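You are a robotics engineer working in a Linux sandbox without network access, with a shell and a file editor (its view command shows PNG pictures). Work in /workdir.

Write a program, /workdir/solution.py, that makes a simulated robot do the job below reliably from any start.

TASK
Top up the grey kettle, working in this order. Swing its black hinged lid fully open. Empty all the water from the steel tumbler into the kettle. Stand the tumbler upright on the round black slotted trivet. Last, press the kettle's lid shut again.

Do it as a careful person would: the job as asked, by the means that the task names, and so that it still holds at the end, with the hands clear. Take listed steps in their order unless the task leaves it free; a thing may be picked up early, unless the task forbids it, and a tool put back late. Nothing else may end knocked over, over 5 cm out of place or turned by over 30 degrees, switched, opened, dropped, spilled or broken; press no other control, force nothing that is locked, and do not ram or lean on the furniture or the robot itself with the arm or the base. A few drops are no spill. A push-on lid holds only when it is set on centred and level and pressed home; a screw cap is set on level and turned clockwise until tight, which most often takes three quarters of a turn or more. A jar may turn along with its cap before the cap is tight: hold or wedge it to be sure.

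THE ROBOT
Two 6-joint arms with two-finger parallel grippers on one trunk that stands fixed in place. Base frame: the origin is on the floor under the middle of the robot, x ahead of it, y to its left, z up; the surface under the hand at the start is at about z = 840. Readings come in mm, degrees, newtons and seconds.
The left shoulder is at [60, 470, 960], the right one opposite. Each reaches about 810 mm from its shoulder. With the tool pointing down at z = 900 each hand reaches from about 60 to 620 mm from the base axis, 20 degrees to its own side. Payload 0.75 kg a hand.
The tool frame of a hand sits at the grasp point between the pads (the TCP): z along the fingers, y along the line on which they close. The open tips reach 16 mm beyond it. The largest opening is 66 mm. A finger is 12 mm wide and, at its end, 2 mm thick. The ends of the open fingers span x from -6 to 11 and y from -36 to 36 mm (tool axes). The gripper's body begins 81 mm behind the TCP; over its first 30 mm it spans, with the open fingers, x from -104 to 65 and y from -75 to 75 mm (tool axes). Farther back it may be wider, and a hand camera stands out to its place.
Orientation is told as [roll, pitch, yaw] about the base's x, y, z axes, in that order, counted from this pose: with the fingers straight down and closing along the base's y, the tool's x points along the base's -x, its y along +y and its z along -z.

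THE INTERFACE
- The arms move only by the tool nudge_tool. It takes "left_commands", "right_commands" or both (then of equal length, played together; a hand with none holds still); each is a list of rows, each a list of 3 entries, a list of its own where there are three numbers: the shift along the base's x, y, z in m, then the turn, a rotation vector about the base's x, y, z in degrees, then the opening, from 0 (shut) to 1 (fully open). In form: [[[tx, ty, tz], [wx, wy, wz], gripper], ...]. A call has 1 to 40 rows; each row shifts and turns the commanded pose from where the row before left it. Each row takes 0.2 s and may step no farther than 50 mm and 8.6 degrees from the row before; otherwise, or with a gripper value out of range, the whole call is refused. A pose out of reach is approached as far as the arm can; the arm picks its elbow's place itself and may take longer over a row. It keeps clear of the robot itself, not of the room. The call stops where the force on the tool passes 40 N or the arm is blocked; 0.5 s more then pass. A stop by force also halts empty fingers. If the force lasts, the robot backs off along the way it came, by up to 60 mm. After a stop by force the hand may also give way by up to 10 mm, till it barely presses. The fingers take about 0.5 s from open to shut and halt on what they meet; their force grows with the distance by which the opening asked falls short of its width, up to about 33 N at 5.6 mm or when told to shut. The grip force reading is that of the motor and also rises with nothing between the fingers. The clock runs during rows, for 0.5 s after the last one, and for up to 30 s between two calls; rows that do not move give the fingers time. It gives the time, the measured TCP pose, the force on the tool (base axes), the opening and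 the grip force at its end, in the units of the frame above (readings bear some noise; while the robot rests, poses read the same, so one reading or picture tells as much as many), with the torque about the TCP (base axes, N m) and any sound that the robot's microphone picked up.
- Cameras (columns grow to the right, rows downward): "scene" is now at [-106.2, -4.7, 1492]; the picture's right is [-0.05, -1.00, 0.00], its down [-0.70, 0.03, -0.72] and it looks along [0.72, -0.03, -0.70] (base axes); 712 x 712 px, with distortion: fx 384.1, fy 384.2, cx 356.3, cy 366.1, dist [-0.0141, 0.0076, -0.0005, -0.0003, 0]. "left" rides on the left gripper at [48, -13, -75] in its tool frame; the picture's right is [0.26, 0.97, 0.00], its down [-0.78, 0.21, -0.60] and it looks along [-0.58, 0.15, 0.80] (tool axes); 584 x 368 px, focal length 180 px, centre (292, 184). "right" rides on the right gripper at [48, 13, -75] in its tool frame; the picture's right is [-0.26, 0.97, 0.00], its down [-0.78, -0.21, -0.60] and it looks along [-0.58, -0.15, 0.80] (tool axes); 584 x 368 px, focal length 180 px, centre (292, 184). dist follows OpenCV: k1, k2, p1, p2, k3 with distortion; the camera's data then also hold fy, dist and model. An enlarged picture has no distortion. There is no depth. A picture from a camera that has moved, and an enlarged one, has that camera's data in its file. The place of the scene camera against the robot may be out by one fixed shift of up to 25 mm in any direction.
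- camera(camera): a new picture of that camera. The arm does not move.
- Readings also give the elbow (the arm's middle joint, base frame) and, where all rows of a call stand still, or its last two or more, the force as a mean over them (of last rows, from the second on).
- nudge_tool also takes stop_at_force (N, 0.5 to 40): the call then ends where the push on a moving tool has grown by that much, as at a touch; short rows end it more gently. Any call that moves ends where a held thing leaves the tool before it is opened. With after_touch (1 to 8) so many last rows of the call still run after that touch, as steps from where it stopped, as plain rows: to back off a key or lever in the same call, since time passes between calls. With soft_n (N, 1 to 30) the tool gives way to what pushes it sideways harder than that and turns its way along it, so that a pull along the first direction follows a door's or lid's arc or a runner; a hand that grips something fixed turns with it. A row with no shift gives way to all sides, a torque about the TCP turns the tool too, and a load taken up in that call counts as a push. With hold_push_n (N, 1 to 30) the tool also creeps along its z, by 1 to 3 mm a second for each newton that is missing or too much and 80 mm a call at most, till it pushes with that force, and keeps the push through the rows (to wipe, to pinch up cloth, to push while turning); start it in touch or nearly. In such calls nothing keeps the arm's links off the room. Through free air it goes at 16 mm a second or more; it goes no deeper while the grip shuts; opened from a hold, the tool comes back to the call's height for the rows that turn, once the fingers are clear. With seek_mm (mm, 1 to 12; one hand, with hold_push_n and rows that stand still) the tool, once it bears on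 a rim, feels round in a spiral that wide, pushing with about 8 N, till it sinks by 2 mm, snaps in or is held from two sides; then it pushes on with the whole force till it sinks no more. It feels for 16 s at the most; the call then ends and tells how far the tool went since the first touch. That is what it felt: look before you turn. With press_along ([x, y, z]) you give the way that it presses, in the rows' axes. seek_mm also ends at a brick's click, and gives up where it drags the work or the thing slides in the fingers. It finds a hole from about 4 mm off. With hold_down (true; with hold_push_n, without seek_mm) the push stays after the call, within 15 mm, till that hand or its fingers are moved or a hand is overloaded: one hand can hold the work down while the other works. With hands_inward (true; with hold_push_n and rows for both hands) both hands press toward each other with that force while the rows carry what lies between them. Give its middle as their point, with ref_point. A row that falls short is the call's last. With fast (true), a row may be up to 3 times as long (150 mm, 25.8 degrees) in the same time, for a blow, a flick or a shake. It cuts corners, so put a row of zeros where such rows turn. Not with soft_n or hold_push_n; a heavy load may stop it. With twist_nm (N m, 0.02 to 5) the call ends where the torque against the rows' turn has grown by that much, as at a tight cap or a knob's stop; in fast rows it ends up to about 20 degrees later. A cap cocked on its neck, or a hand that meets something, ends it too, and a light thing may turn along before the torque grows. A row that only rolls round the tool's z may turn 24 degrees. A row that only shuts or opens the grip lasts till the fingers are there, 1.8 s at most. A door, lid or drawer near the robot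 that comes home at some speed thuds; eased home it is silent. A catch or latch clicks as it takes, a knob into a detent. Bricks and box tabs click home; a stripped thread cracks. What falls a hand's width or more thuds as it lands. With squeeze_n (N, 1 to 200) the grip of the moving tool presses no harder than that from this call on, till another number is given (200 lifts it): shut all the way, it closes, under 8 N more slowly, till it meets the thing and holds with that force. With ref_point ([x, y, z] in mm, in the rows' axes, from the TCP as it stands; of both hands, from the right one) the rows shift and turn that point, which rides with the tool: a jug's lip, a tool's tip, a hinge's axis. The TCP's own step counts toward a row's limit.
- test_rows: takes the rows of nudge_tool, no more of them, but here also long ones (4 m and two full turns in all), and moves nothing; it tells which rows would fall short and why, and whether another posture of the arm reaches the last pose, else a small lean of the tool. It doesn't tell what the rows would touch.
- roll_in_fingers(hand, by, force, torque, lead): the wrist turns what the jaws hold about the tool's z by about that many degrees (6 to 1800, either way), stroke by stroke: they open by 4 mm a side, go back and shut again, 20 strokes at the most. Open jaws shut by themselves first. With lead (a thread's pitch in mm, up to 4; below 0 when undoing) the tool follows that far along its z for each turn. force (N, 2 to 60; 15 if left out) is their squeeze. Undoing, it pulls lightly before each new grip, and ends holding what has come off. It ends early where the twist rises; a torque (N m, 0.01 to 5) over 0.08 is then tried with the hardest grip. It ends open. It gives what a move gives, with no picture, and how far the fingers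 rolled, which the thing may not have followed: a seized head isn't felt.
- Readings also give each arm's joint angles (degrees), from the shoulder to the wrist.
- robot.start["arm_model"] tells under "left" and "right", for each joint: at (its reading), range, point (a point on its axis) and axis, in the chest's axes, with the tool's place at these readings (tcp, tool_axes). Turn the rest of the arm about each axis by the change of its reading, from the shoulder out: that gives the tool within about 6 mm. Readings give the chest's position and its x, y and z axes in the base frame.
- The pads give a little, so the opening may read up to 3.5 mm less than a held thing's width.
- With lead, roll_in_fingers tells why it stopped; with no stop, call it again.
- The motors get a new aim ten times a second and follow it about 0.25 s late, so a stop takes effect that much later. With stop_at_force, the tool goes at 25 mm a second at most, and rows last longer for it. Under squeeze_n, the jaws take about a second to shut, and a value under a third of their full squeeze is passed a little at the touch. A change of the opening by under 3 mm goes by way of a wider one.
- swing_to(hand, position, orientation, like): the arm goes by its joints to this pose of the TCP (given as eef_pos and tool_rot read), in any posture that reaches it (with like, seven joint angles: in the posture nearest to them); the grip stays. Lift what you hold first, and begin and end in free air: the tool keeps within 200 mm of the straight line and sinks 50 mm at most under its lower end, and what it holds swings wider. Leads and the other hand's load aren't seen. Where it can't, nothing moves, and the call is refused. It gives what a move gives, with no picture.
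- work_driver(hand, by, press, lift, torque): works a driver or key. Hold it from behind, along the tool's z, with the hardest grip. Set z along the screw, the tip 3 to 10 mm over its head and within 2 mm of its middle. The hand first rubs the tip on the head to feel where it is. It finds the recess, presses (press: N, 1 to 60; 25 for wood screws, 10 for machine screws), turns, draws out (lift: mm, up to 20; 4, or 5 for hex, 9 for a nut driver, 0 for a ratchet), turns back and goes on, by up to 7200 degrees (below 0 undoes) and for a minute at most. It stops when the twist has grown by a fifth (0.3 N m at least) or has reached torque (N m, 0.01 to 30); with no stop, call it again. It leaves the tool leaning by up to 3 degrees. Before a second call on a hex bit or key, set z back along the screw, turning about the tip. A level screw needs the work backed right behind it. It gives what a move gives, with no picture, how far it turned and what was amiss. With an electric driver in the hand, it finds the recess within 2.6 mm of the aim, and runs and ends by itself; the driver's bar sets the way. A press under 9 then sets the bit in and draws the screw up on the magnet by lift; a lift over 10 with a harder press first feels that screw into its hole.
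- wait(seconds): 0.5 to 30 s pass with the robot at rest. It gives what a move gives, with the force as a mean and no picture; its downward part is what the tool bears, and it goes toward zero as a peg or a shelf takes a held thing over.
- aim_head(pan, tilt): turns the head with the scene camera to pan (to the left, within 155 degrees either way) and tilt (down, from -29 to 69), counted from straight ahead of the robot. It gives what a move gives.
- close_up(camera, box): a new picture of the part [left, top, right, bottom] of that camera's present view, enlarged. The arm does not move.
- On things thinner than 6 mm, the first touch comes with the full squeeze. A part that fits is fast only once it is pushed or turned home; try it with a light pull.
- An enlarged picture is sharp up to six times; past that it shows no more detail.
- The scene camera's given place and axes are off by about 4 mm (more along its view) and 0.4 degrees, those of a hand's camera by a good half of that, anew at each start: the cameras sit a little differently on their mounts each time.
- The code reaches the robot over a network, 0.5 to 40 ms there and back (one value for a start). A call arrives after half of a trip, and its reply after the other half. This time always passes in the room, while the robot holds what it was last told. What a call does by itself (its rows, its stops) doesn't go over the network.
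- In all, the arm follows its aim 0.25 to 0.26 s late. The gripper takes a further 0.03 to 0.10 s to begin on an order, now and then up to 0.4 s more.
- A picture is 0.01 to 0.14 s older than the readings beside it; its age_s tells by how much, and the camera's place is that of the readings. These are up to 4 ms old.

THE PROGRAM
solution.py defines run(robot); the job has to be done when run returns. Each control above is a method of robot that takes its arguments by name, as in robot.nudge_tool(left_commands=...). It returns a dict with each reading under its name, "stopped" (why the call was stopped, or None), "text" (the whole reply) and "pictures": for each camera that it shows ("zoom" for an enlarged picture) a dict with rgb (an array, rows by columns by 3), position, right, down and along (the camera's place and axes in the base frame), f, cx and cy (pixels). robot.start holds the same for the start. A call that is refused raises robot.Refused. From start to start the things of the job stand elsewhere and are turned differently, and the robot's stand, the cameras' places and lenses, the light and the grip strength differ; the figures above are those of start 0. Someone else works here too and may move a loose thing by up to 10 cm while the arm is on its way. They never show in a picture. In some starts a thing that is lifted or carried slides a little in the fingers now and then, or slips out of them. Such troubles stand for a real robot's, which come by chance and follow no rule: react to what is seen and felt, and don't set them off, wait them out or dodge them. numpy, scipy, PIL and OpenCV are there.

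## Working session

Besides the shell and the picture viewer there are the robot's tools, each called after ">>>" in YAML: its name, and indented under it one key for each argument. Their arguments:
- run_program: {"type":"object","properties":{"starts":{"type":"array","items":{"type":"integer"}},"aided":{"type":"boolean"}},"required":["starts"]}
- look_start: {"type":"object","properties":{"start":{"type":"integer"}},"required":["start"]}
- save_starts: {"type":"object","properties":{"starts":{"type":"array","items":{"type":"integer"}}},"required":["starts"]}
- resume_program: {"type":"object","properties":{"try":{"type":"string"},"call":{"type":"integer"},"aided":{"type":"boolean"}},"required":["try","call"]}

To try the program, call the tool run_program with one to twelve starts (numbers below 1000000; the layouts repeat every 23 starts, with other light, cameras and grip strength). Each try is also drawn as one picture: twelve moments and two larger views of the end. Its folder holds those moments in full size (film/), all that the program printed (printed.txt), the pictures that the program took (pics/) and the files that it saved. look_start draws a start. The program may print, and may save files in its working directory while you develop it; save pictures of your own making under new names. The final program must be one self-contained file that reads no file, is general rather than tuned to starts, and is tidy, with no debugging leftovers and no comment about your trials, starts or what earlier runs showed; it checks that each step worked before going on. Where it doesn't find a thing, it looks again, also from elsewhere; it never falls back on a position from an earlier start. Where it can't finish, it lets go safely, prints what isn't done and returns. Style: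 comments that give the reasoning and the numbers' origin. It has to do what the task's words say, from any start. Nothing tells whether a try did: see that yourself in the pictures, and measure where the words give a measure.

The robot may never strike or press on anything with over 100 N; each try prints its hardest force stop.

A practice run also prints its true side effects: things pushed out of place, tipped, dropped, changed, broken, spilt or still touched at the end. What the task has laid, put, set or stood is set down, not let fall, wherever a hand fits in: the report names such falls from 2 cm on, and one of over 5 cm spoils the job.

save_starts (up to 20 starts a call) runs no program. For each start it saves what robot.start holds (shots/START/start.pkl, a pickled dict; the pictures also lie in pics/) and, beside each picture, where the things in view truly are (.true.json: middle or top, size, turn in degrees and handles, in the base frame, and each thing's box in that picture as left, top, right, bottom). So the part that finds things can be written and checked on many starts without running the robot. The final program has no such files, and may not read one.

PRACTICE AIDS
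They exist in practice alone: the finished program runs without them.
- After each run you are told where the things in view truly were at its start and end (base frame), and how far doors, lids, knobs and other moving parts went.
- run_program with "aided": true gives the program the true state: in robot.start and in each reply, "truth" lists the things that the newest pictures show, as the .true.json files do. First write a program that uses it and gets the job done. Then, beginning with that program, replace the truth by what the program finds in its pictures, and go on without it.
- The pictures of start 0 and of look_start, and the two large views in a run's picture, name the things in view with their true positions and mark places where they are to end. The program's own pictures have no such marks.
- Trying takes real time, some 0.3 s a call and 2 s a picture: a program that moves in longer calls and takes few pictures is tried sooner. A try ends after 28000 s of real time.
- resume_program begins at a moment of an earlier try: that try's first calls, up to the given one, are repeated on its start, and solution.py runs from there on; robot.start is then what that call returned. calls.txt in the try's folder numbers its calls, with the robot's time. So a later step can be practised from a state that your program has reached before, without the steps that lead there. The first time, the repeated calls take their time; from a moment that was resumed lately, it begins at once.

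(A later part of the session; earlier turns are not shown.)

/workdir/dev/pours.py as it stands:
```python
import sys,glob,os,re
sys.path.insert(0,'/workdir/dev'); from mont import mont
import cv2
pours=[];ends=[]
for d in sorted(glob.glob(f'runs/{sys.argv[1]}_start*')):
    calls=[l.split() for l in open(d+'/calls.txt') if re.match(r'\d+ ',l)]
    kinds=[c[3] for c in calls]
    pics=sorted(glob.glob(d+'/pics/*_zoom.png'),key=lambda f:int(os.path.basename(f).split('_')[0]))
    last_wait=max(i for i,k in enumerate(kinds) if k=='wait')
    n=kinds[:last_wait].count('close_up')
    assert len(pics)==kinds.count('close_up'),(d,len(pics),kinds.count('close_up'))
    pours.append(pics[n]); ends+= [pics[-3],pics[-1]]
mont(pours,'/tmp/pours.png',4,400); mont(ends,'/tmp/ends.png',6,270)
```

View /tmp/m.png

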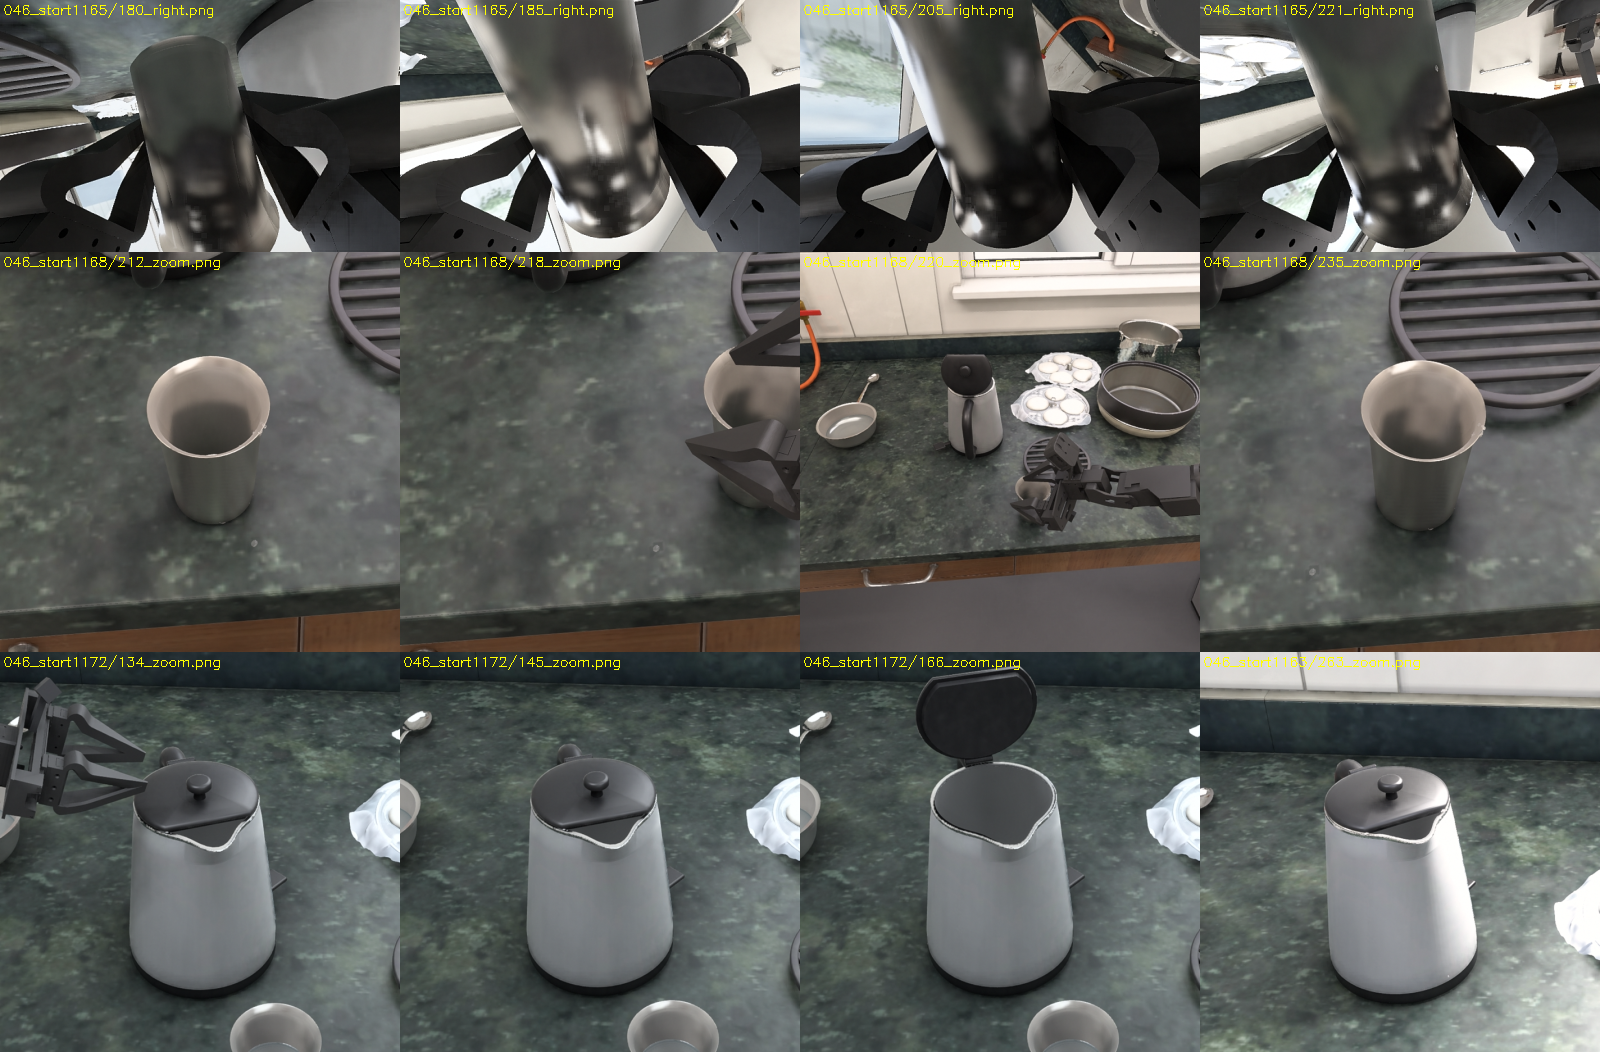

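>>> run_program:
  starts: [500004,500005,500007,500010,500011,500012,500015,500019,500033,500035,500038,500042]

```text
start 500004: the program ran to its end; ended at 355 s after 262 calls; force stops 0; side effects: none; picture: runs/047_start500004/film.png
truly, at the start (base frame, mm): kettle lid middle [549.0, 34.0, 1039.0], turned to -0.0 degrees (shut 0.0, open 82.0); steel tumbler middle [287.0, -97.0, 888.0], turned 61.0 degrees; kettle middle [556.0, 7.0, 938.0], turned -76.0 degrees; trivet top [362.0, -274.0, 858.0], turned -179.0 degrees; trivet middle [362.0, -274.0, 849.0], turned -179.0 degrees; small steel bowl middle [580.0, 600.0, 858.0], turned -90.0 degrees; water bowl middle [620.0, 350.0, 872.0], turned -90.0 degrees
truly, at the end (base frame, mm): kettle lid middle [549.0, 35.0, 1039.0], turned to -0.0 degrees (shut 0.0, open 82.0); steel tumbler middle [363.0, -273.0, 906.0], turned 76.0 degrees; kettle middle [555.0, 7.0, 938.0], turned -76.0 degrees; trivet top [362.0, -274.0, 858.0], turned -179.0 degrees; trivet middle [362.0, -274.0, 849.0], turned -179.0 degrees; small steel bowl middle [580.0, 600.0, 858.0], turned -90.0 degrees; water bowl middle [620.0, 350.0, 872.0], turned -90.0 degrees
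truly, parts that move: kettle lid turns from 0 (shut) to 82 (open) degrees: -0 at the start, -0 to 82 on the way, -0 at the end; kettle switch turns from 0 (shut) to 14 (open) degrees: -0 at the start, -0 to -0 on the way, 0 at the end; top drawer slides from 0 (shut) to 465 (open) mm: 0 at the start, 0 to 0 on the way, 0 at the end; gas cock turns from 0 (shut) to 90 (open) degrees: -0 at the start, -0 to -0 on the way, -0 at the end; right burner knob turns from 0 (shut) to 170 (open) degrees: 0 at the start, 0 to 0 on the way, 0 at the end; second drawer slides from 0 (shut) to 465 (open) mm: 0 at the start, 0 to 0 on the way, 0 at the end
Done.

start 500005: the program ran to its end; ended at 365 s after 266 calls; force stops 0; side effects: none; picture: runs/047_start500005/film.png
truly, at the start (base frame, mm): kettle lid middle [595.0, 121.0, 1039.0], turned to -0.0 degrees (shut 0.0, open 82.0); steel tumbler middle [345.0, 17.0, 888.0], turned 46.0 degrees; kettle middle [571.0, 136.0, 938.0], turned 149.0 degrees; trivet top [420.0, -226.0, 858.0], turned -179.0 degrees; trivet middle [420.0, -226.0, 849.0], turned -179.0 degrees
truly, at the end (base frame, mm): kettle lid middle [595.0, 121.0, 1039.0], turned to -0.0 degrees (shut 0.0, open 82.0); steel tumbler middle [421.0, -225.0, 906.0], turned -17.0 degrees; kettle middle [572.0, 136.0, 938.0], turned 148.0 degrees; trivet top [420.0, -226.0, 858.0], turned -179.0 degrees; trivet middle [420.0, -226.0, 849.0], turned -179.0 degrees
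truly, parts that move: kettle lid turns from 0 (shut) to 82 (open) degrees: -0 at the start, -0 to 82 on the way, -0 at the end; kettle switch turns from 0 (shut) to 14 (open) degrees: -0 at the start, -0 to -0 on the way, 0 at the end; top drawer slides from 0 (shut) to 465 (open) mm: 0 at the start, 0 to 0 on the way, 0 at the end; right burner knob turns from 0 (shut) to 170 (open) degrees: 0 at the start, 0 to 0 on the way, 0 at the end; second drawer slides from 0 (shut) to 465 (open) mm: 0 at the start, 0 to 0 on the way, 0 at the end
Done.

start 500007: the program ran to its end; ended at 358 s after 260 calls; force stops 0; side effects: none; picture: runs/047_start500007/film.png
truly, at the start (base frame, mm): kettle lid middle [557.0, 99.0, 1039.0], turned to -0.0 degrees (shut 0.0, open 82.0); steel tumbler middle [295.0, -199.0, 888.0], turned 152.0 degrees; kettle middle [583.0, 110.0, 938.0], turned 25.0 degrees; trivet top [457.0, -210.0, 858.0], turned 86.0 degrees; trivet middle [457.0, -210.0, 849.0], turned 86.0 degrees; water bowl middle [620.0, 400.0, 872.0], turned -90.0 degrees; small steel bowl middle [580.0, 650.0, 858.0], turned -90.0 degrees
truly, at the end (base frame, mm): kettle lid middle [557.0, 99.0, 1039.0], turned to -0.0 degrees (shut 0.0, open 82.0); steel tumbler middle [457.0, -208.0, 906.0], turned 132.0 degrees; kettle middle [582.0, 110.0, 938.0], turned 24.0 degrees; trivet top [457.0, -210.0, 858.0], turned 86.0 degrees; trivet middle [457.0, -210.0, 849.0], turned 86.0 degrees; water bowl middle [620.0, 400.0, 872.0], turned -90.0 degrees; small steel bowl middle [580.0, 650.0, 858.0], turned -90.0 degrees
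truly, parts that move: kettle lid turns from 0 (shut) to 82 (open) degrees: -0 at the start, -0 to 82 on the way, -0 at the end; top drawer slides from 0 (shut) to 465 (open) mm: 0 at the start, 0 to 0 on the way, 0 at the end; gas cock turns from 0 (shut) to 90 (open) degrees: -0 at the start, -0 to -0 on the way, -0 at the end; kettle switch turns from 0 (shut) to 14 (open) degrees: -0 at the start, -0 to -0 on the way, 0 at the end; left steelware cupboard door turns from 0 (shut) to 108 (open) degrees: 0 at the start, 0 to 0 on the way, 0 at the end; second drawer slides from 0 (shut) to 465 (open) mm: 0 at the start, 0 to 0 on the way, 0 at the end
Done.

start 500010: the program ran to its end; ended at 302 s after 214 calls; force stops 0; side effects: none; picture: runs/047_start500010/film.png
truly, at the start (base frame, mm): kettle lid middle [633.0, 183.0, 1039.0], turned to -0.0 degrees (shut 0.0, open 82.0); steel tumbler middle [436.0, 110.0, 888.0], turned 45.0 degrees; kettle middle [656.0, 199.0, 938.0], turned 37.0 degrees; trivet top [378.0, -134.0, 858.0], turned 113.0 degrees; water bowl middle [620.0, 500.0, 872.0], turned -90.0 degrees
truly, at the end (base frame, mm): kettle lid middle [634.0, 184.0, 1039.0], turned to -0.0 degrees (shut 0.0, open 82.0); steel tumbler middle [380.0, -133.0, 906.0], turned 26.0 degrees; kettle middle [657.0, 200.0, 938.0], turned 36.0 degrees; trivet top [378.0, -134.0, 858.0], turned 113.0 degrees; water bowl middle [620.0, 500.0, 872.0], turned -90.0 degrees
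truly, parts that move: kettle lid turns from 0 (shut) to 82 (open) degrees: -0 at the start, -0 to 82 on the way, -0 at the end; top drawer slides from 0 (shut) to 465 (open) mm: 0 at the start, 0 to 0 on the way, 0 at the end; kettle switch turns from 0 (shut) to 14 (open) degrees: -0 at the start, -0 to -0 on the way, 0 at the end; second drawer slides from 0 (shut) to 465 (open) mm: 0 at the start, 0 to 0 on the way, 0 at the end
Done.

start 500011: the program ran to its end; ended at 307 s after 220 calls; force stops 0; side effects: none; picture: runs/047_start500011/film.png
truly, at the start (base frame, mm): kettle lid middle [617.0, 210.0, 1039.0], turned to -0.0 degrees (shut 0.0, open 82.0); steel tumbler middle [347.0, 83.0, 888.0], turned 30.0 degrees; kettle middle [602.0, 233.0, 938.0], turned 123.0 degrees; trivet top [352.0, -138.0, 858.0], turned 99.0 degrees; water bowl middle [620.0, 500.0, 872.0], turned -90.0 degrees
truly, at the end (base frame, mm): kettle lid middle [617.0, 210.0, 1039.0], turned to -0.0 degrees (shut 0.0, open 82.0); steel tumbler middle [352.0, -138.0, 906.0], turned -17.0 degrees; kettle middle [602.0, 233.0, 938.0], turned 123.0 degrees; trivet top [352.0, -138.0, 858.0], turned 99.0 degrees; water bowl middle [620.0, 500.0, 872.0], turned -90.0 degrees
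truly, parts that move: kettle lid turns from 0 (shut) to 82 (open) degrees: -0 at the start, -0 to 82 on the way, -0 at the end; kettle switch turns from 0 (shut) to 14 (open) degrees: -0 at the start, -0 to -0 on the way, 0 at the end; top drawer slides from 0 (shut) to 465 (open) mm: 0 at the start, 0 to 0 on the way, 0 at the end; second drawer slides from 0 (shut) to 465 (open) mm: 0 at the start, 0 to 0 on the way, 0 at the end
Done.

start 500012: the program ran to its end; ended at 306 s after 219 calls; force stops 0; side effects: none; picture: runs/047_start500012/film.png
truly, at the start (base frame, mm): kettle lid middle [446.0, 59.0, 1039.0], turned to -0.0 degrees (shut 0.0, open 82.0); steel tumbler middle [362.0, -110.0, 888.0], turned -26.0 degrees; kettle middle [449.0, 87.0, 938.0], turned 85.0 degrees; trivet top [399.0, -296.0, 858.0], turned 83.0 degrees; trivet middle [399.0, -296.0, 849.0], turned 83.0 degrees; small steel bowl middle [580.0, 600.0, 858.0], turned -90.0 degrees; water bowl middle [620.0, 350.0, 872.0], turned -90.0 degrees
truly, at the end (base frame, mm): kettle lid middle [446.0, 60.0, 1039.0], turned to -0.0 degrees (shut 0.0, open 82.0); steel tumbler middle [399.0, -293.0, 906.0], turned 20.0 degrees; kettle middle [449.0, 87.0, 938.0], turned 84.0 degrees; trivet top [399.0, -296.0, 858.0], turned 83.0 degrees; trivet middle [399.0, -296.0, 849.0], turned 83.0 degrees; small steel bowl middle [580.0, 600.0, 858.0], turned -90.0 degrees; water bowl middle [620.0, 350.0, 872.0], turned -90.0 degrees
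truly, parts that move: kettle lid turns from 0 (shut) to 82 (open) degrees: -0 at the start, -0 to 82 on the way, -0 at the end; top drawer slides from 0 (shut) to 465 (open) mm: 0 at the start, 0 to 0 on the way, 0 at the end; kettle switch turns from 0 (shut) to 14 (open) degrees: -0 at the start, -0 to -0 on the way, 0 at the end; right burner knob turns from 0 (shut) to 170 (open) degrees: 0 at the start, 0 to 0 on the way, 0 at the end; gas cock turns from 0 (shut) to 90 (open) degrees: -0 at the start, -0 to -0 on the way, -0 at the end; second drawer slides from 0 (shut) to 465 (open) mm: 0 at the start, 0 to 0 on the way, 0 at the end
Done.

start 500015: the program ran to its end; ended at 360 s after 256 calls; force stops 0; side effects: none; picture: runs/047_start500015/film.png
truly, at the start (base frame, mm): kettle lid middle [574.0, 35.0, 1039.0], turned to -0.0 degrees (shut 0.0, open 82.0); steel tumbler middle [287.0, -67.0, 888.0], turned -156.0 degrees; kettle middle [546.0, 38.0, 938.0], turned 174.0 degrees; trivet top [460.0, -180.0, 858.0], turned -90.0 degrees; water bowl middle [620.0, 400.0, 872.0], turned -90.0 degrees; trivet middle [460.0, -180.0, 849.0], turned -90.0 degrees; small steel bowl middle [580.0, 650.0, 858.0], turned -90.0 degrees
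truly, at the end (base frame, mm): kettle lid middle [573.0, 35.0, 1039.0], turned to -0.0 degrees (shut 0.0, open 82.0); steel tumbler middle [459.0, -178.0, 906.0], turned -176.0 degrees; kettle middle [545.0, 39.0, 938.0], turned 174.0 degrees; trivet top [460.0, -180.0, 858.0], turned -90.0 degrees; water bowl middle [620.0, 400.0, 872.0], turned -90.0 degrees; small steel bowl middle [580.0, 650.0, 858.0], turned -90.0 degrees; trivet middle [460.0, -180.0, 849.0], turned -90.0 degrees
truly, parts that move: kettle lid turns from 0 (shut) to 82 (open) degrees: -0 at the start, -0 to 82 on the way, -0 at the end; kettle switch turns from 0 (shut) to 14 (open) degrees: -0 at the start, -0 to -0 on the way, 0 at the end; top drawer slides from 0 (shut) to 465 (open) mm: 0 at the start, 0 to 0 on the way, 0 at the end; right burner knob turns from 0 (shut) to 170 (open) degrees: 0 at the start, 0 to 0 on the way, 0 at the end; gas cock turns from 0 (shut) to 90 (open) degrees: -0 at the start, -0 to -0 on the way, -0 at the end; second drawer slides from 0 (shut) to 465 (open) mm: 0 at the start, 0 to 0 on the way, 0 at the end
Done.

start 500019: the program ran to its end; ended at 303 s after 220 calls; force stops 0; side effects: none; picture: runs/047_start500019/film.png
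truly, at the start (base frame, mm): kettle lid middle [533.0, 91.0, 1039.0], turned to -0.0 degrees (shut 0.0, open 82.0); steel tumbler middle [334.0, 7.0, 888.0], turned -91.0 degrees; kettle middle [559.0, 100.0, 938.0], turned 20.0 degrees; trivet top [496.0, -202.0, 858.0], turned 34.0 degrees
truly, at the end (base frame, mm): kettle lid middle [533.0, 91.0, 1039.0], turned to -0.0 degrees (shut 0.0, open 82.0); steel tumbler middle [497.0, -203.0, 906.0], turned -120.0 degrees; kettle middle [560.0, 100.0, 938.0], turned 20.0 degrees; trivet top [496.0, -202.0, 858.0], turned 34.0 degrees
truly, parts that move: kettle lid turns from 0 (shut) to 82 (open) degrees: -0 at the start, -0 to 82 on the way, -0 at the end; kettle switch turns from 0 (shut) to 14 (open) degrees: -0 at the start, -0 to -0 on the way, 0 at the end; top drawer slides from 0 (shut) to 465 (open) mm: 0 at the start, 0 to 0 on the way, 0 at the end; right burner knob turns from 0 (shut) to 170 (open) degrees: 0 at the start, 0 to 0 on the way, 0 at the end; second drawer slides from 0 (shut) to 465 (open) mm: 0 at the start, 0 to 0 on the way, 0 at the end
Done.

start 500033: the program ran to its end; ended at 309 s after 221 calls; force stops 0; side effects: none; picture: runs/047_start500033/film.png
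truly, at the start (base frame, mm): kettle lid middle [633.0, 183.0, 1039.0], turned to -0.0 degrees (shut 0.0, open 82.0); steel tumbler middle [436.0, 110.0, 888.0], turned 45.0 degrees; kettle middle [656.0, 199.0, 938.0], turned 37.0 degrees; trivet top [378.0, -134.0, 858.0], turned 113.0 degrees; water bowl middle [620.0, 500.0, 872.0], turned -90.0 degrees
truly, at the end (base frame, mm): kettle lid middle [635.0, 183.0, 1039.0], turned to -0.0 degrees (shut 0.0, open 82.0); steel tumbler middle [377.0, -132.0, 906.0], turned 21.0 degrees; kettle middle [658.0, 199.0, 938.0], turned 36.0 degrees; trivet top [378.0, -134.0, 858.0], turned 113.0 degrees; water bowl middle [620.0, 500.0, 872.0], turned -90.0 degrees
truly, parts that move: kettle lid turns from 0 (shut) to 82 (open) degrees: -0 at the start, -0 to 82 on the way, -0 at the end; top drawer slides from 0 (shut) to 465 (open) mm: 0 at the start, 0 to 0 on the way, 0 at the end; kettle switch turns from 0 (shut) to 14 (open) degrees: -0 at the start, -0 to -0 on the way, 0 at the end; second drawer slides from 0 (shut) to 465 (open) mm: 0 at the start, 0 to 0 on the way, 0 at the end
Done.

start 500035: the program ran to its end; ended at 308 s after 221 calls; force stops 0; side effects: none; picture: runs/047_start500035/film.png
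truly, at the start (base frame, mm): kettle lid middle [446.0, 59.0, 1039.0], turned to -0.0 degrees (shut 0.0, open 82.0); steel tumbler middle [362.0, -110.0, 888.0], turned -26.0 degrees; kettle middle [449.0, 87.0, 938.0], turned 85.0 degrees; trivet top [399.0, -296.0, 858.0], turned 83.0 degrees; trivet middle [399.0, -296.0, 849.0], turned 83.0 degrees; small steel bowl middle [580.0, 600.0, 858.0], turned -90.0 degrees; water bowl middle [620.0, 350.0, 872.0], turned -90.0 degrees
truly, at the end (base frame, mm): kettle lid middle [445.0, 60.0, 1039.0], turned to -0.0 degrees (shut 0.0, open 82.0); steel tumbler middle [399.0, -297.0, 906.0], turned 22.0 degrees; kettle middle [449.0, 87.0, 938.0], turned 85.0 degrees; trivet top [399.0, -296.0, 858.0], turned 83.0 degrees; trivet middle [399.0, -296.0, 849.0], turned 83.0 degrees; small steel bowl middle [580.0, 600.0, 858.0], turned -90.0 degrees; water bowl middle [620.0, 350.0, 872.0], turned -90.0 degrees
truly, parts that move: kettle lid turns from 0 (shut) to 82 (open) degrees: -0 at the start, -0 to 82 on the way, -0 at the end; top drawer slides from 0 (shut) to 465 (open) mm: 0 at the start, 0 to 0 on the way, 0 at the end; kettle switch turns from 0 (shut) to 14 (open) degrees: -0 at the start, -0 to -0 on the way, 0 at the end; right burner knob turns from 0 (shut) to 170 (open) degrees: 0 at the start, 0 to 0 on the way, 0 at the end; gas cock turns from 0 (shut) to 90 (open) degrees: -0 at the start, -0 to -0 on the way, -0 at the end; second drawer slides from 0 (shut) to 465 (open) mm: 0 at the start, 0 to 0 on the way, 0 at the end
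Done.

start 500038: the program ran to its end; ended at 456 s after 331 calls; force stops 0; side effects: none; picture: runs/047_start500038/film.png
truly, at the start (base frame, mm): kettle lid middle [574.0, 35.0, 1039.0], turned to -0.0 degrees (shut 0.0, open 82.0); steel tumbler middle [287.0, -67.0, 888.0], turned -156.0 degrees; kettle middle [546.0, 38.0, 938.0], turned 174.0 degrees; trivet top [460.0, -180.0, 858.0], turned -90.0 degrees; water bowl middle [620.0, 400.0, 872.0], turned -90.0 degrees; trivet middle [460.0, -180.0, 849.0], turned -90.0 degrees; small steel bowl middle [580.0, 650.0, 858.0], turned -90.0 degrees
truly, at the end (base frame, mm): kettle lid middle [573.0, 35.0, 1039.0], turned to -0.0 degrees (shut 0.0, open 82.0); steel tumbler middle [463.0, -180.0, 906.0], turned -141.0 degrees; kettle middle [546.0, 39.0, 938.0], turned 173.0 degrees; trivet top [460.0, -180.0, 858.0], turned -90.0 degrees; water bowl middle [620.0, 400.0, 872.0], turned -90.0 degrees; small steel bowl middle [580.0, 650.0, 858.0], turned -90.0 degrees; trivet middle [460.0, -180.0, 849.0], turned -90.0 degrees
truly, parts that move: kettle lid turns from 0 (shut) to 82 (open) degrees: -0 at the start, -0 to 82 on the way, -0 at the end; kettle switch turns from 0 (shut) to 14 (open) degrees: -0 at the start, -0 to -0 on the way, 0 at the end; top drawer slides from 0 (shut) to 465 (open) mm: 0 at the start, 0 to 0 on the way, 0 at the end; gas cock turns from 0 (shut) to 90 (open) degrees: -0 at the start, -0 to -0 on the way, -0 at the end; right burner knob turns from 0 (shut) to 170 (open) degrees: 0 at the start, 0 to 0 on the way, 0 at the end; second drawer slides from 0 (shut) to 465 (open) mm: 0 at the start, 0 to 0 on the way, 0 at the end
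Setback: nothing bears the tumbler
Setback: nothing bears the tumbler
Setback: nothing bears the tumbler
Done.

start 500042: the program ran to its end; ended at 299 s after 224 calls; force stops 0; side effects: none; picture: runs/047_start500042/film.png
truly, at the start (base frame, mm): kettle lid middle [533.0, 91.0, 1039.0], turned to -0.0 degrees (shut 0.0, open 82.0); steel tumbler middle [334.0, 7.0, 888.0], turned -91.0 degrees; kettle middle [559.0, 100.0, 938.0], turned 20.0 degrees; trivet top [496.0, -202.0, 858.0], turned 34.0 degrees
truly, at the end (base frame, mm): kettle lid middle [533.0, 90.0, 1039.0], turned to -0.0 degrees (shut 0.0, open 82.0); steel tumbler middle [497.0, -202.0, 906.0], turned -123.0 degrees; kettle middle [559.0, 99.0, 938.0], turned 21.0 degrees; trivet top [496.0, -202.0, 858.0], turned 34.0 degrees
truly, parts that move: kettle lid turns from 0 (shut) to 82 (open) degrees: -0 at the start, -0 to 81.9 on the way, -0 at the end; kettle switch turns from 0 (shut) to 14 (open) degrees: -0 at the start, -0 to -0 on the way, 0 at the end; top drawer slides from 0 (shut) to 465 (open) mm: 0 at the start, 0 to 0 on the way, 0 at the end; second drawer slides from 0 (shut) to 465 (open) mm: 0 at the start, 0 to 0 on the way, 0 at the end
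Done.
```

```bash
cd /workdir && md5sum solution.py dev/final_v2.py && ls runs | tail -15 && python3 dev/pours.py 047
```

```text
f97daf3f7ce595666ee469724d399927  solution.py
f97daf3f7ce595666ee469724d399927  dev/final_v2.py
046_start1170
046_start1171
046_start1172
047_start500004
047_start500005
047_start500007
047_start500010
047_start500011
047_start500012
047_start500015
047_start500019
047_start500033
047_start500035
047_start500038
047_start500042
```

```bash
cd /workdir && cat runs/047_start500038/printed.txt; ls runs/047_start500038 runs/047_start500038/pics; cat runs/047_start500038/calls.txt | cut -c1-220
```

```text
Setback: nothing bears the tumbler
Setback: nothing bears the tumbler
Setback: nothing bears the tumbler
Done.
runs/047_start500038:
calls.txt
film
film.png
pics
printed.txt
solution.py

runs/047_start500038/pics:
000_left.json
000_left.png
000_right.json
000_right.png
000_scene.json
000_scene.png
001_zoom.json
001_zoom.png
002_zoom.json
002_zoom.png
003_zoom.json
003_zoom.png
004_zoom.json
004_zoom.png
005_zoom.json
005_zoom.png
006_zoom.json
006_zoom.png
007_zoom.json
007_zoom.png
008_zoom.json
008_zoom.png
009_zoom.json
009_zoom.png
010_zoom.json
010_zoom.png
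014_left.json
014_left.png
017_left.json
017_left.png
021_left.json
021_left.png
026_left.json
026_left.png
033_left.json
033_left.png
038_left.json
038_left.png
044_left.json
044_left.png
048_left.json
048_left.png
052_left.json
052_left.png
059_left.json
059_left.png
065_left.json
065_left.png
073_right.json
073_right.png
077_right.json
077_right.png
081_right.json
081_right.png
085_right.json
085_right.png
093_right.json
093_right.png
099_right.json
099_right.png
105_right.json
105_right.png
108_right.json
108_right.png
113_right.json
113_right.png
119_right.json
119_right.png
125_right.json
125_right.png
130_zoom.json
130_zoom.png
131_zoom.json
131_zoom.png
132_zoom.json
132_zoom.png
138_zoom.json
138_zoom.png
139_left.json
139_left.png
155_zoom.json
155_zoom.png
156_zoom.json
156_zoom.png
157_zoom.json
157_zoom.png
164_zoom.json
164_zoom.png
169_zoom.json
169_zoom.png
170_left.json
170_left.png
176_zoom.json
176_zoom.png
177_left.json
177_left.png
178_zoom.json
178_zoom.png
182_zoom.json
182_zoom.png
183_left.json
183_left.png
184_zoom.json
184_zoom.png
186_zoom.json
186_zoom.png
187_left.json
187_left.png
188_zoom.json
188_zoom.png
194_zoom.json
194_zoom.png
195_left.json
195_left.png
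201_zoom.json
201_zoom.png
202_left.json
202_left.png
214_zoom.json
214_zoom.png
215_left.json
215_left.png
218_zoom.json
218_zoom.png
219_left.json
219_left.png
220_zoom.json
220_zoom.png
221_zoom.json
221_zoom.png
225_zoom.json
225_zoom.png
226_left.json
226_left.png
240_zoom.json
240_zoom.png
241_left.json
241_left.png
244_zoom.json
244_zoom.png
245_left.json
245_left.png
246_zoom.json
246_zoom.png
247_zoom.json
247_zoom.png
251_zoom.json
251_zoom.png
252_left.json
252_left.png
265_zoom.json
265_zoom.png
266_left.json
266_left.png
268_zoom.json
268_zoom.png
269_left.json
269_left.png
291_zoom.json
291_zoom.png
292_zoom.json
292_zoom.png
293_zoom.json
293_zoom.png
294_zoom.json
294_zoom.png
295_zoom.json
295_zoom.png
296_zoom.json
296_zoom.png
300_zoom.json
300_zoom.png
304_zoom.json
304_zoom.png
305_right.json
305_right.png
311_zoom.json
311_zoom.png
312_right.json
312_right.png
317_zoom.json
317_zoom.png
318_right.json
318_right.png
319_zoom.json
319_zoom.png
335_zoom.json
335_zoom.png
336_zoom.json
336_zoom.png
337_zoom.json
337_zoom.png
342_zoom.json
342_zoom.png
343_left.json
343_left.png
355_zoom.json
355_zoom.png
356_zoom.json
356_zoom.png
357_zoom.json
357_zoom.png
361_zoom.json
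361_zoom.png
372_zoom.json
372_zoom.png
373_zoom.json
373_zoom.png
374_zoom.json
374_zoom.png
1 0.0 s close_up
2 0.6 s close_up
3 1.0 s close_up
4 1.7 s close_up
5 2.1 s close_up
6 2.4 s close_up
7 2.5 s close_up
8 2.9 s close_up
9 3.0 s close_up
10 3.0 s close_up
11 4.4 s swing_to
12 5.9 s wait
13 5.9 s camera
14 7.8 s swing_to
15 9.3 s wait
16 9.3 s camera
17 11.9 s swing_to
18 13.4 s wait
19 13.4 s camera
20 15.2 s swing_to
21 16.5 s swing_to
22 18.0 s wait
23 18.0 s camera
24 19.9 s swing_to
25 21.6 s swing_to
26 23.2 s swing_to
27 23.9 s swing_to
28 25.4 s wait
29 25.5 s camera
30 27.7 s swing_to
31 29.5 s swing_to
32 31.0 s wait
33 31.0 s camera
34 32.7 s swing_to
35 34.0 s swing_to
36 34.7 s swing_to
37 36.2 s wait
38 36.2 s camera
39 39.3 s swing_to
40 40.9 s wait
41 40.9 s camera
42 42.5 s swing_to
43 43.9 s swing_to
44 45.4 s wait
45 45.4 s camera
46 47.5 s swing_to
47 49.2 s swing_to
48 51.0 s swing_to
49 52.5 s wait
50 52.5 s camera
51 54.1 s swing_to
52 55.3 s swing_to
53 56.3 s swing_to
54 57.8 s wait
55 57.8 s camera
56 60.2 s swing_to
57 62.3 s swing_to
58 64.1 s swing_to
59 65.4 s swing_to
60 66.1 s swing_to
61 67.7 s wait
62 67.7 s camera
63 69.5 s swing_to
64 71.0 s wait
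65 71.0 s camera
66 73.8 s swing_to
67 75.3 s wait
68 75.3 s camera
69 77.1 s swing_to
70 78.4 s swing_to
71 79.9 s wait
72 79.9 s camera
73 81.8 s swing_to
74 83.5 s swing_to
75 85.1 s swing_to
76 85.8 s swing_to
77 87.3 s wait
78 87.4 s camera
79 89.5 s swing_to
80 91.4 s swing_to
81 92.1 s swing_to
82 93.6 s wait
83 93.6 s camera
84 95.4 s swing_to
85 96.7 s swing_to
86 97.5 s swing_to
87 99.0 s wait
88 99.0 s camera
89 102.1 s swing_to
90 103.7 s wait
91 103.7 s camera
92 105.3 s swing_to
93 106.7 s swing_to
94 108.2 s wait
95 108.2 s camera
96 110.4 s swing_to
97 112.2 s swing_to
98 113.9 s swing_to
99 115.4 s wait
100 115.5 s camera
101 117.2 s swing_to
102 118.4 s swing_to
103 119.4 s swing_to
104 120.9 s wait
105 120.9 s camera
106 123.5 s swing_to
107 125.5 s swing_to
108 127.3 s swing_to
109 129.8 s close_up
110 130.4 s close_up
111 130.5 s close_up
112 133.8 s nudge_tool
113 135.4 s swing_to
114 136.8 s swing_to
115 137.5 s swing_to
116 137.6 s close_up
117 137.7 s camera
118 139.7 s nudge_tool
119 141.4 s nudge_tool
120 142.5 s nudge_tool
121 145.3 s nudge_tool
122 152.0 s nudge_tool
123 153.3 s nudge_tool
124 154.4 s nudge_tool
125 157.2 s nudge_tool
126 159.7 s nudge_tool
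127 161.9 s swing_to
128 164.1 s swing_to
129 164.8 s swing_to
130 164.8 s close_up
131 165.4 s close_up
132 165.5 s close_up
133 169.8 s nudge_tool
134 170.9 s swing_to
135 172.7 s swing_to
136 174.5 s swing_to
137 175.3 s swing_to
138 175.3 s close_up
139 178.1 s nudge_tool
140 179.2 s nudge_tool
141 180.3 s nudge_tool
142 180.3 s close_up
143 180.4 s camera
144 182.4 s nudge_tool
145 185.3 s nudge_tool
146 188.1 s nudge_tool
147 191.2 s nudge_tool
148 191.2 s close_up
149 191.3 s camera
150 192.0 s close_up
151 197.2 s nudge_tool
152 201.9 s nudge_tool
153 202.0 s close_up
154 202.0 s camera
155 202.3 s close_up
156 206.0 s nudge_tool
157 206.0 s close_up
158 206.1 s camera
159 206.3 s close_up
160 207.4 s nudge_tool
161 212.3 s nudge_tool
162 216.8 s nudge_tool
163 219.3 s wait
164 219.3 s close_up
165 219.4 s camera
166 226.4 s nudge_tool
167 230.3 s swing_to
168 231.7 s swing_to
169 232.8 s swing_to
170 232.8 s close_up
171 232.9 s camera
172 235.0 s nudge_tool
173 236.5 s nudge_tool
174 237.7 s nudge_tool
175 238.8 s nudge_tool
176 239.9 s nudge_tool
177 241.0 s nudge_tool
178 242.2 s nudge_tool
179 243.3 s nudge_tool
180 245.8 s nudge_tool
181 248.5 s nudge_tool
182 248.5 s close_up
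183 248.6 s camera
184 257.0 s nudge_tool
185 257.0 s close_up
186 257.0 s camera
187 257.3 s close_up
188 257.9 s close_up
189 261.6 s swing_to
190 262.8 s swing_to
191 264.0 s swing_to
192 264.0 s close_up
193 264.1 s camera
194 266.1 s nudge_tool
195 267.3 s nudge_tool
196 268.4 s nudge_tool
197 269.9 s nudge_tool
198 271.1 s nudge_tool
199 272.2 s nudge_tool
200 273.3 s nudge_tool
201 274.4 s nudge_tool
202 275.5 s nudge_tool
203 276.7 s nudge_tool
204 279.2 s nudge_tool
205 281.9 s nudge_tool
206 282.0 s close_up
207 282.0 s camera
208 290.4 s nudge_tool
209 290.4 s close_up
210 290.4 s camera
211 290.7 s close_up
212 291.2 s close_up
213 294.2 s swing_to
214 295.4 s swing_to
215 296.6 s swing_to
216 296.7 s close_up
217 296.7 s camera
218 298.7 s nudge_tool
219 299.9 s nudge_tool
220 301.4 s nudge_tool
221 302.5 s nudge_tool
222 303.6 s nudge_tool
223 304.8 s nudge_tool
224 305.9 s nudge_tool
225 307.0 s nudge_tool
226 308.3 s nudge_tool
227 310.9 s nudge_tool
228 313.6 s nudge_tool
229 313.6 s close_up
230 313.7 s camera
231 320.4 s nudge_tool
232 320.4 s close_up
233 320.4 s camera
234 322.6 s nudge_tool
235 323.7 s nudge_tool
236 324.9 s nudge_tool
237 326.0 s nudge_tool
238 327.1 s nudge_tool
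239 328.2 s nudge_tool
240 329.4 s nudge_tool
241 330.5 s nudge_tool
242 331.6 s nudge_tool
243 333.1 s nudge_tool
244 334.3 s nudge_tool
245 335.4 s nudge_tool
246 336.5 s nudge_tool
247 337.4 s nudge_tool
248 340.4 s nudge_tool
249 346.1 s nudge_tool
250 347.6 s swing_to
251 349.1 s swing_to
252 350.5 s swing_to
253 350.5 s close_up
254 351.0 s close_up
255 351.1 s close_up
256 351.2 s close_up
257 351.8 s close_up
258 351.9 s close_up
259 354.7 s nudge_tool
260 356.4 s swing_to
261 358.0 s swing_to
262 358.0 s close_up
263 360.8 s nudge_tool
264 361.9 s nudge_tool
265 361.9 s close_up
266 362.0 s camera
267 363.9 s nudge_tool
268 365.1 s nudge_tool
269 368.0 s nudge_tool
270 370.7 s nudge_tool
271 373.6 s nudge_tool
272 373.7 s close_up
273 373.8 s camera
274 375.5 s swing_to
275 378.7 s nudge_tool
276 379.4 s swing_to
277 379.4 s close_up
278 379.5 s camera
279 379.8 s close_up
280 382.0 s nudge_tool
281 383.1 s nudge_tool
282 384.7 s nudge_tool
283 385.8 s nudge_tool
284 386.9 s nudge_tool
285 388.1 s nudge_tool
286 389.2 s nudge_tool
287 390.1 s nudge_tool
288 393.0 s nudge_tool
289 398.8 s nudge_tool
290 400.7 s swing_to
291 402.5 s swing_to
292 403.3 s swing_to
293 403.3 s close_up
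294 403.8 s close_up
295 403.9 s close_up
296 407.2 s nudge_tool
297 409.0 s swing_to
298 410.8 s swing_to
299 412.7 s swing_to
300 412.7 s close_up
301 412.8 s camera
302 414.6 s nudge_tool
303 415.7 s nudge_tool
304 417.4 s nudge_tool
305 420.1 s nudge_tool
306 425.1 s nudge_tool
307 426.5 s nudge_tool
308 429.2 s nudge_tool
309 431.8 s nudge_tool
310 434.0 s swing_to
311 436.2 s swing_to
312 436.2 s close_up
313 436.6 s close_up
314 436.7 s close_up
315 439.8 s nudge_tool
316 441.3 s swing_to
317 442.7 s swing_to
318 442.8 s close_up
319 444.6 s nudge_tool
320 445.7 s nudge_tool
321 447.2 s nudge_tool
322 448.4 s nudge_tool
323 449.5 s nudge_tool
324 451.6 s nudge_tool
325 453.2 s swing_to
326 454.6 s swing_to
327 455.3 s swing_to
328 455.4 s close_up
329 455.9 s close_up
330 456.1 s close_up
```

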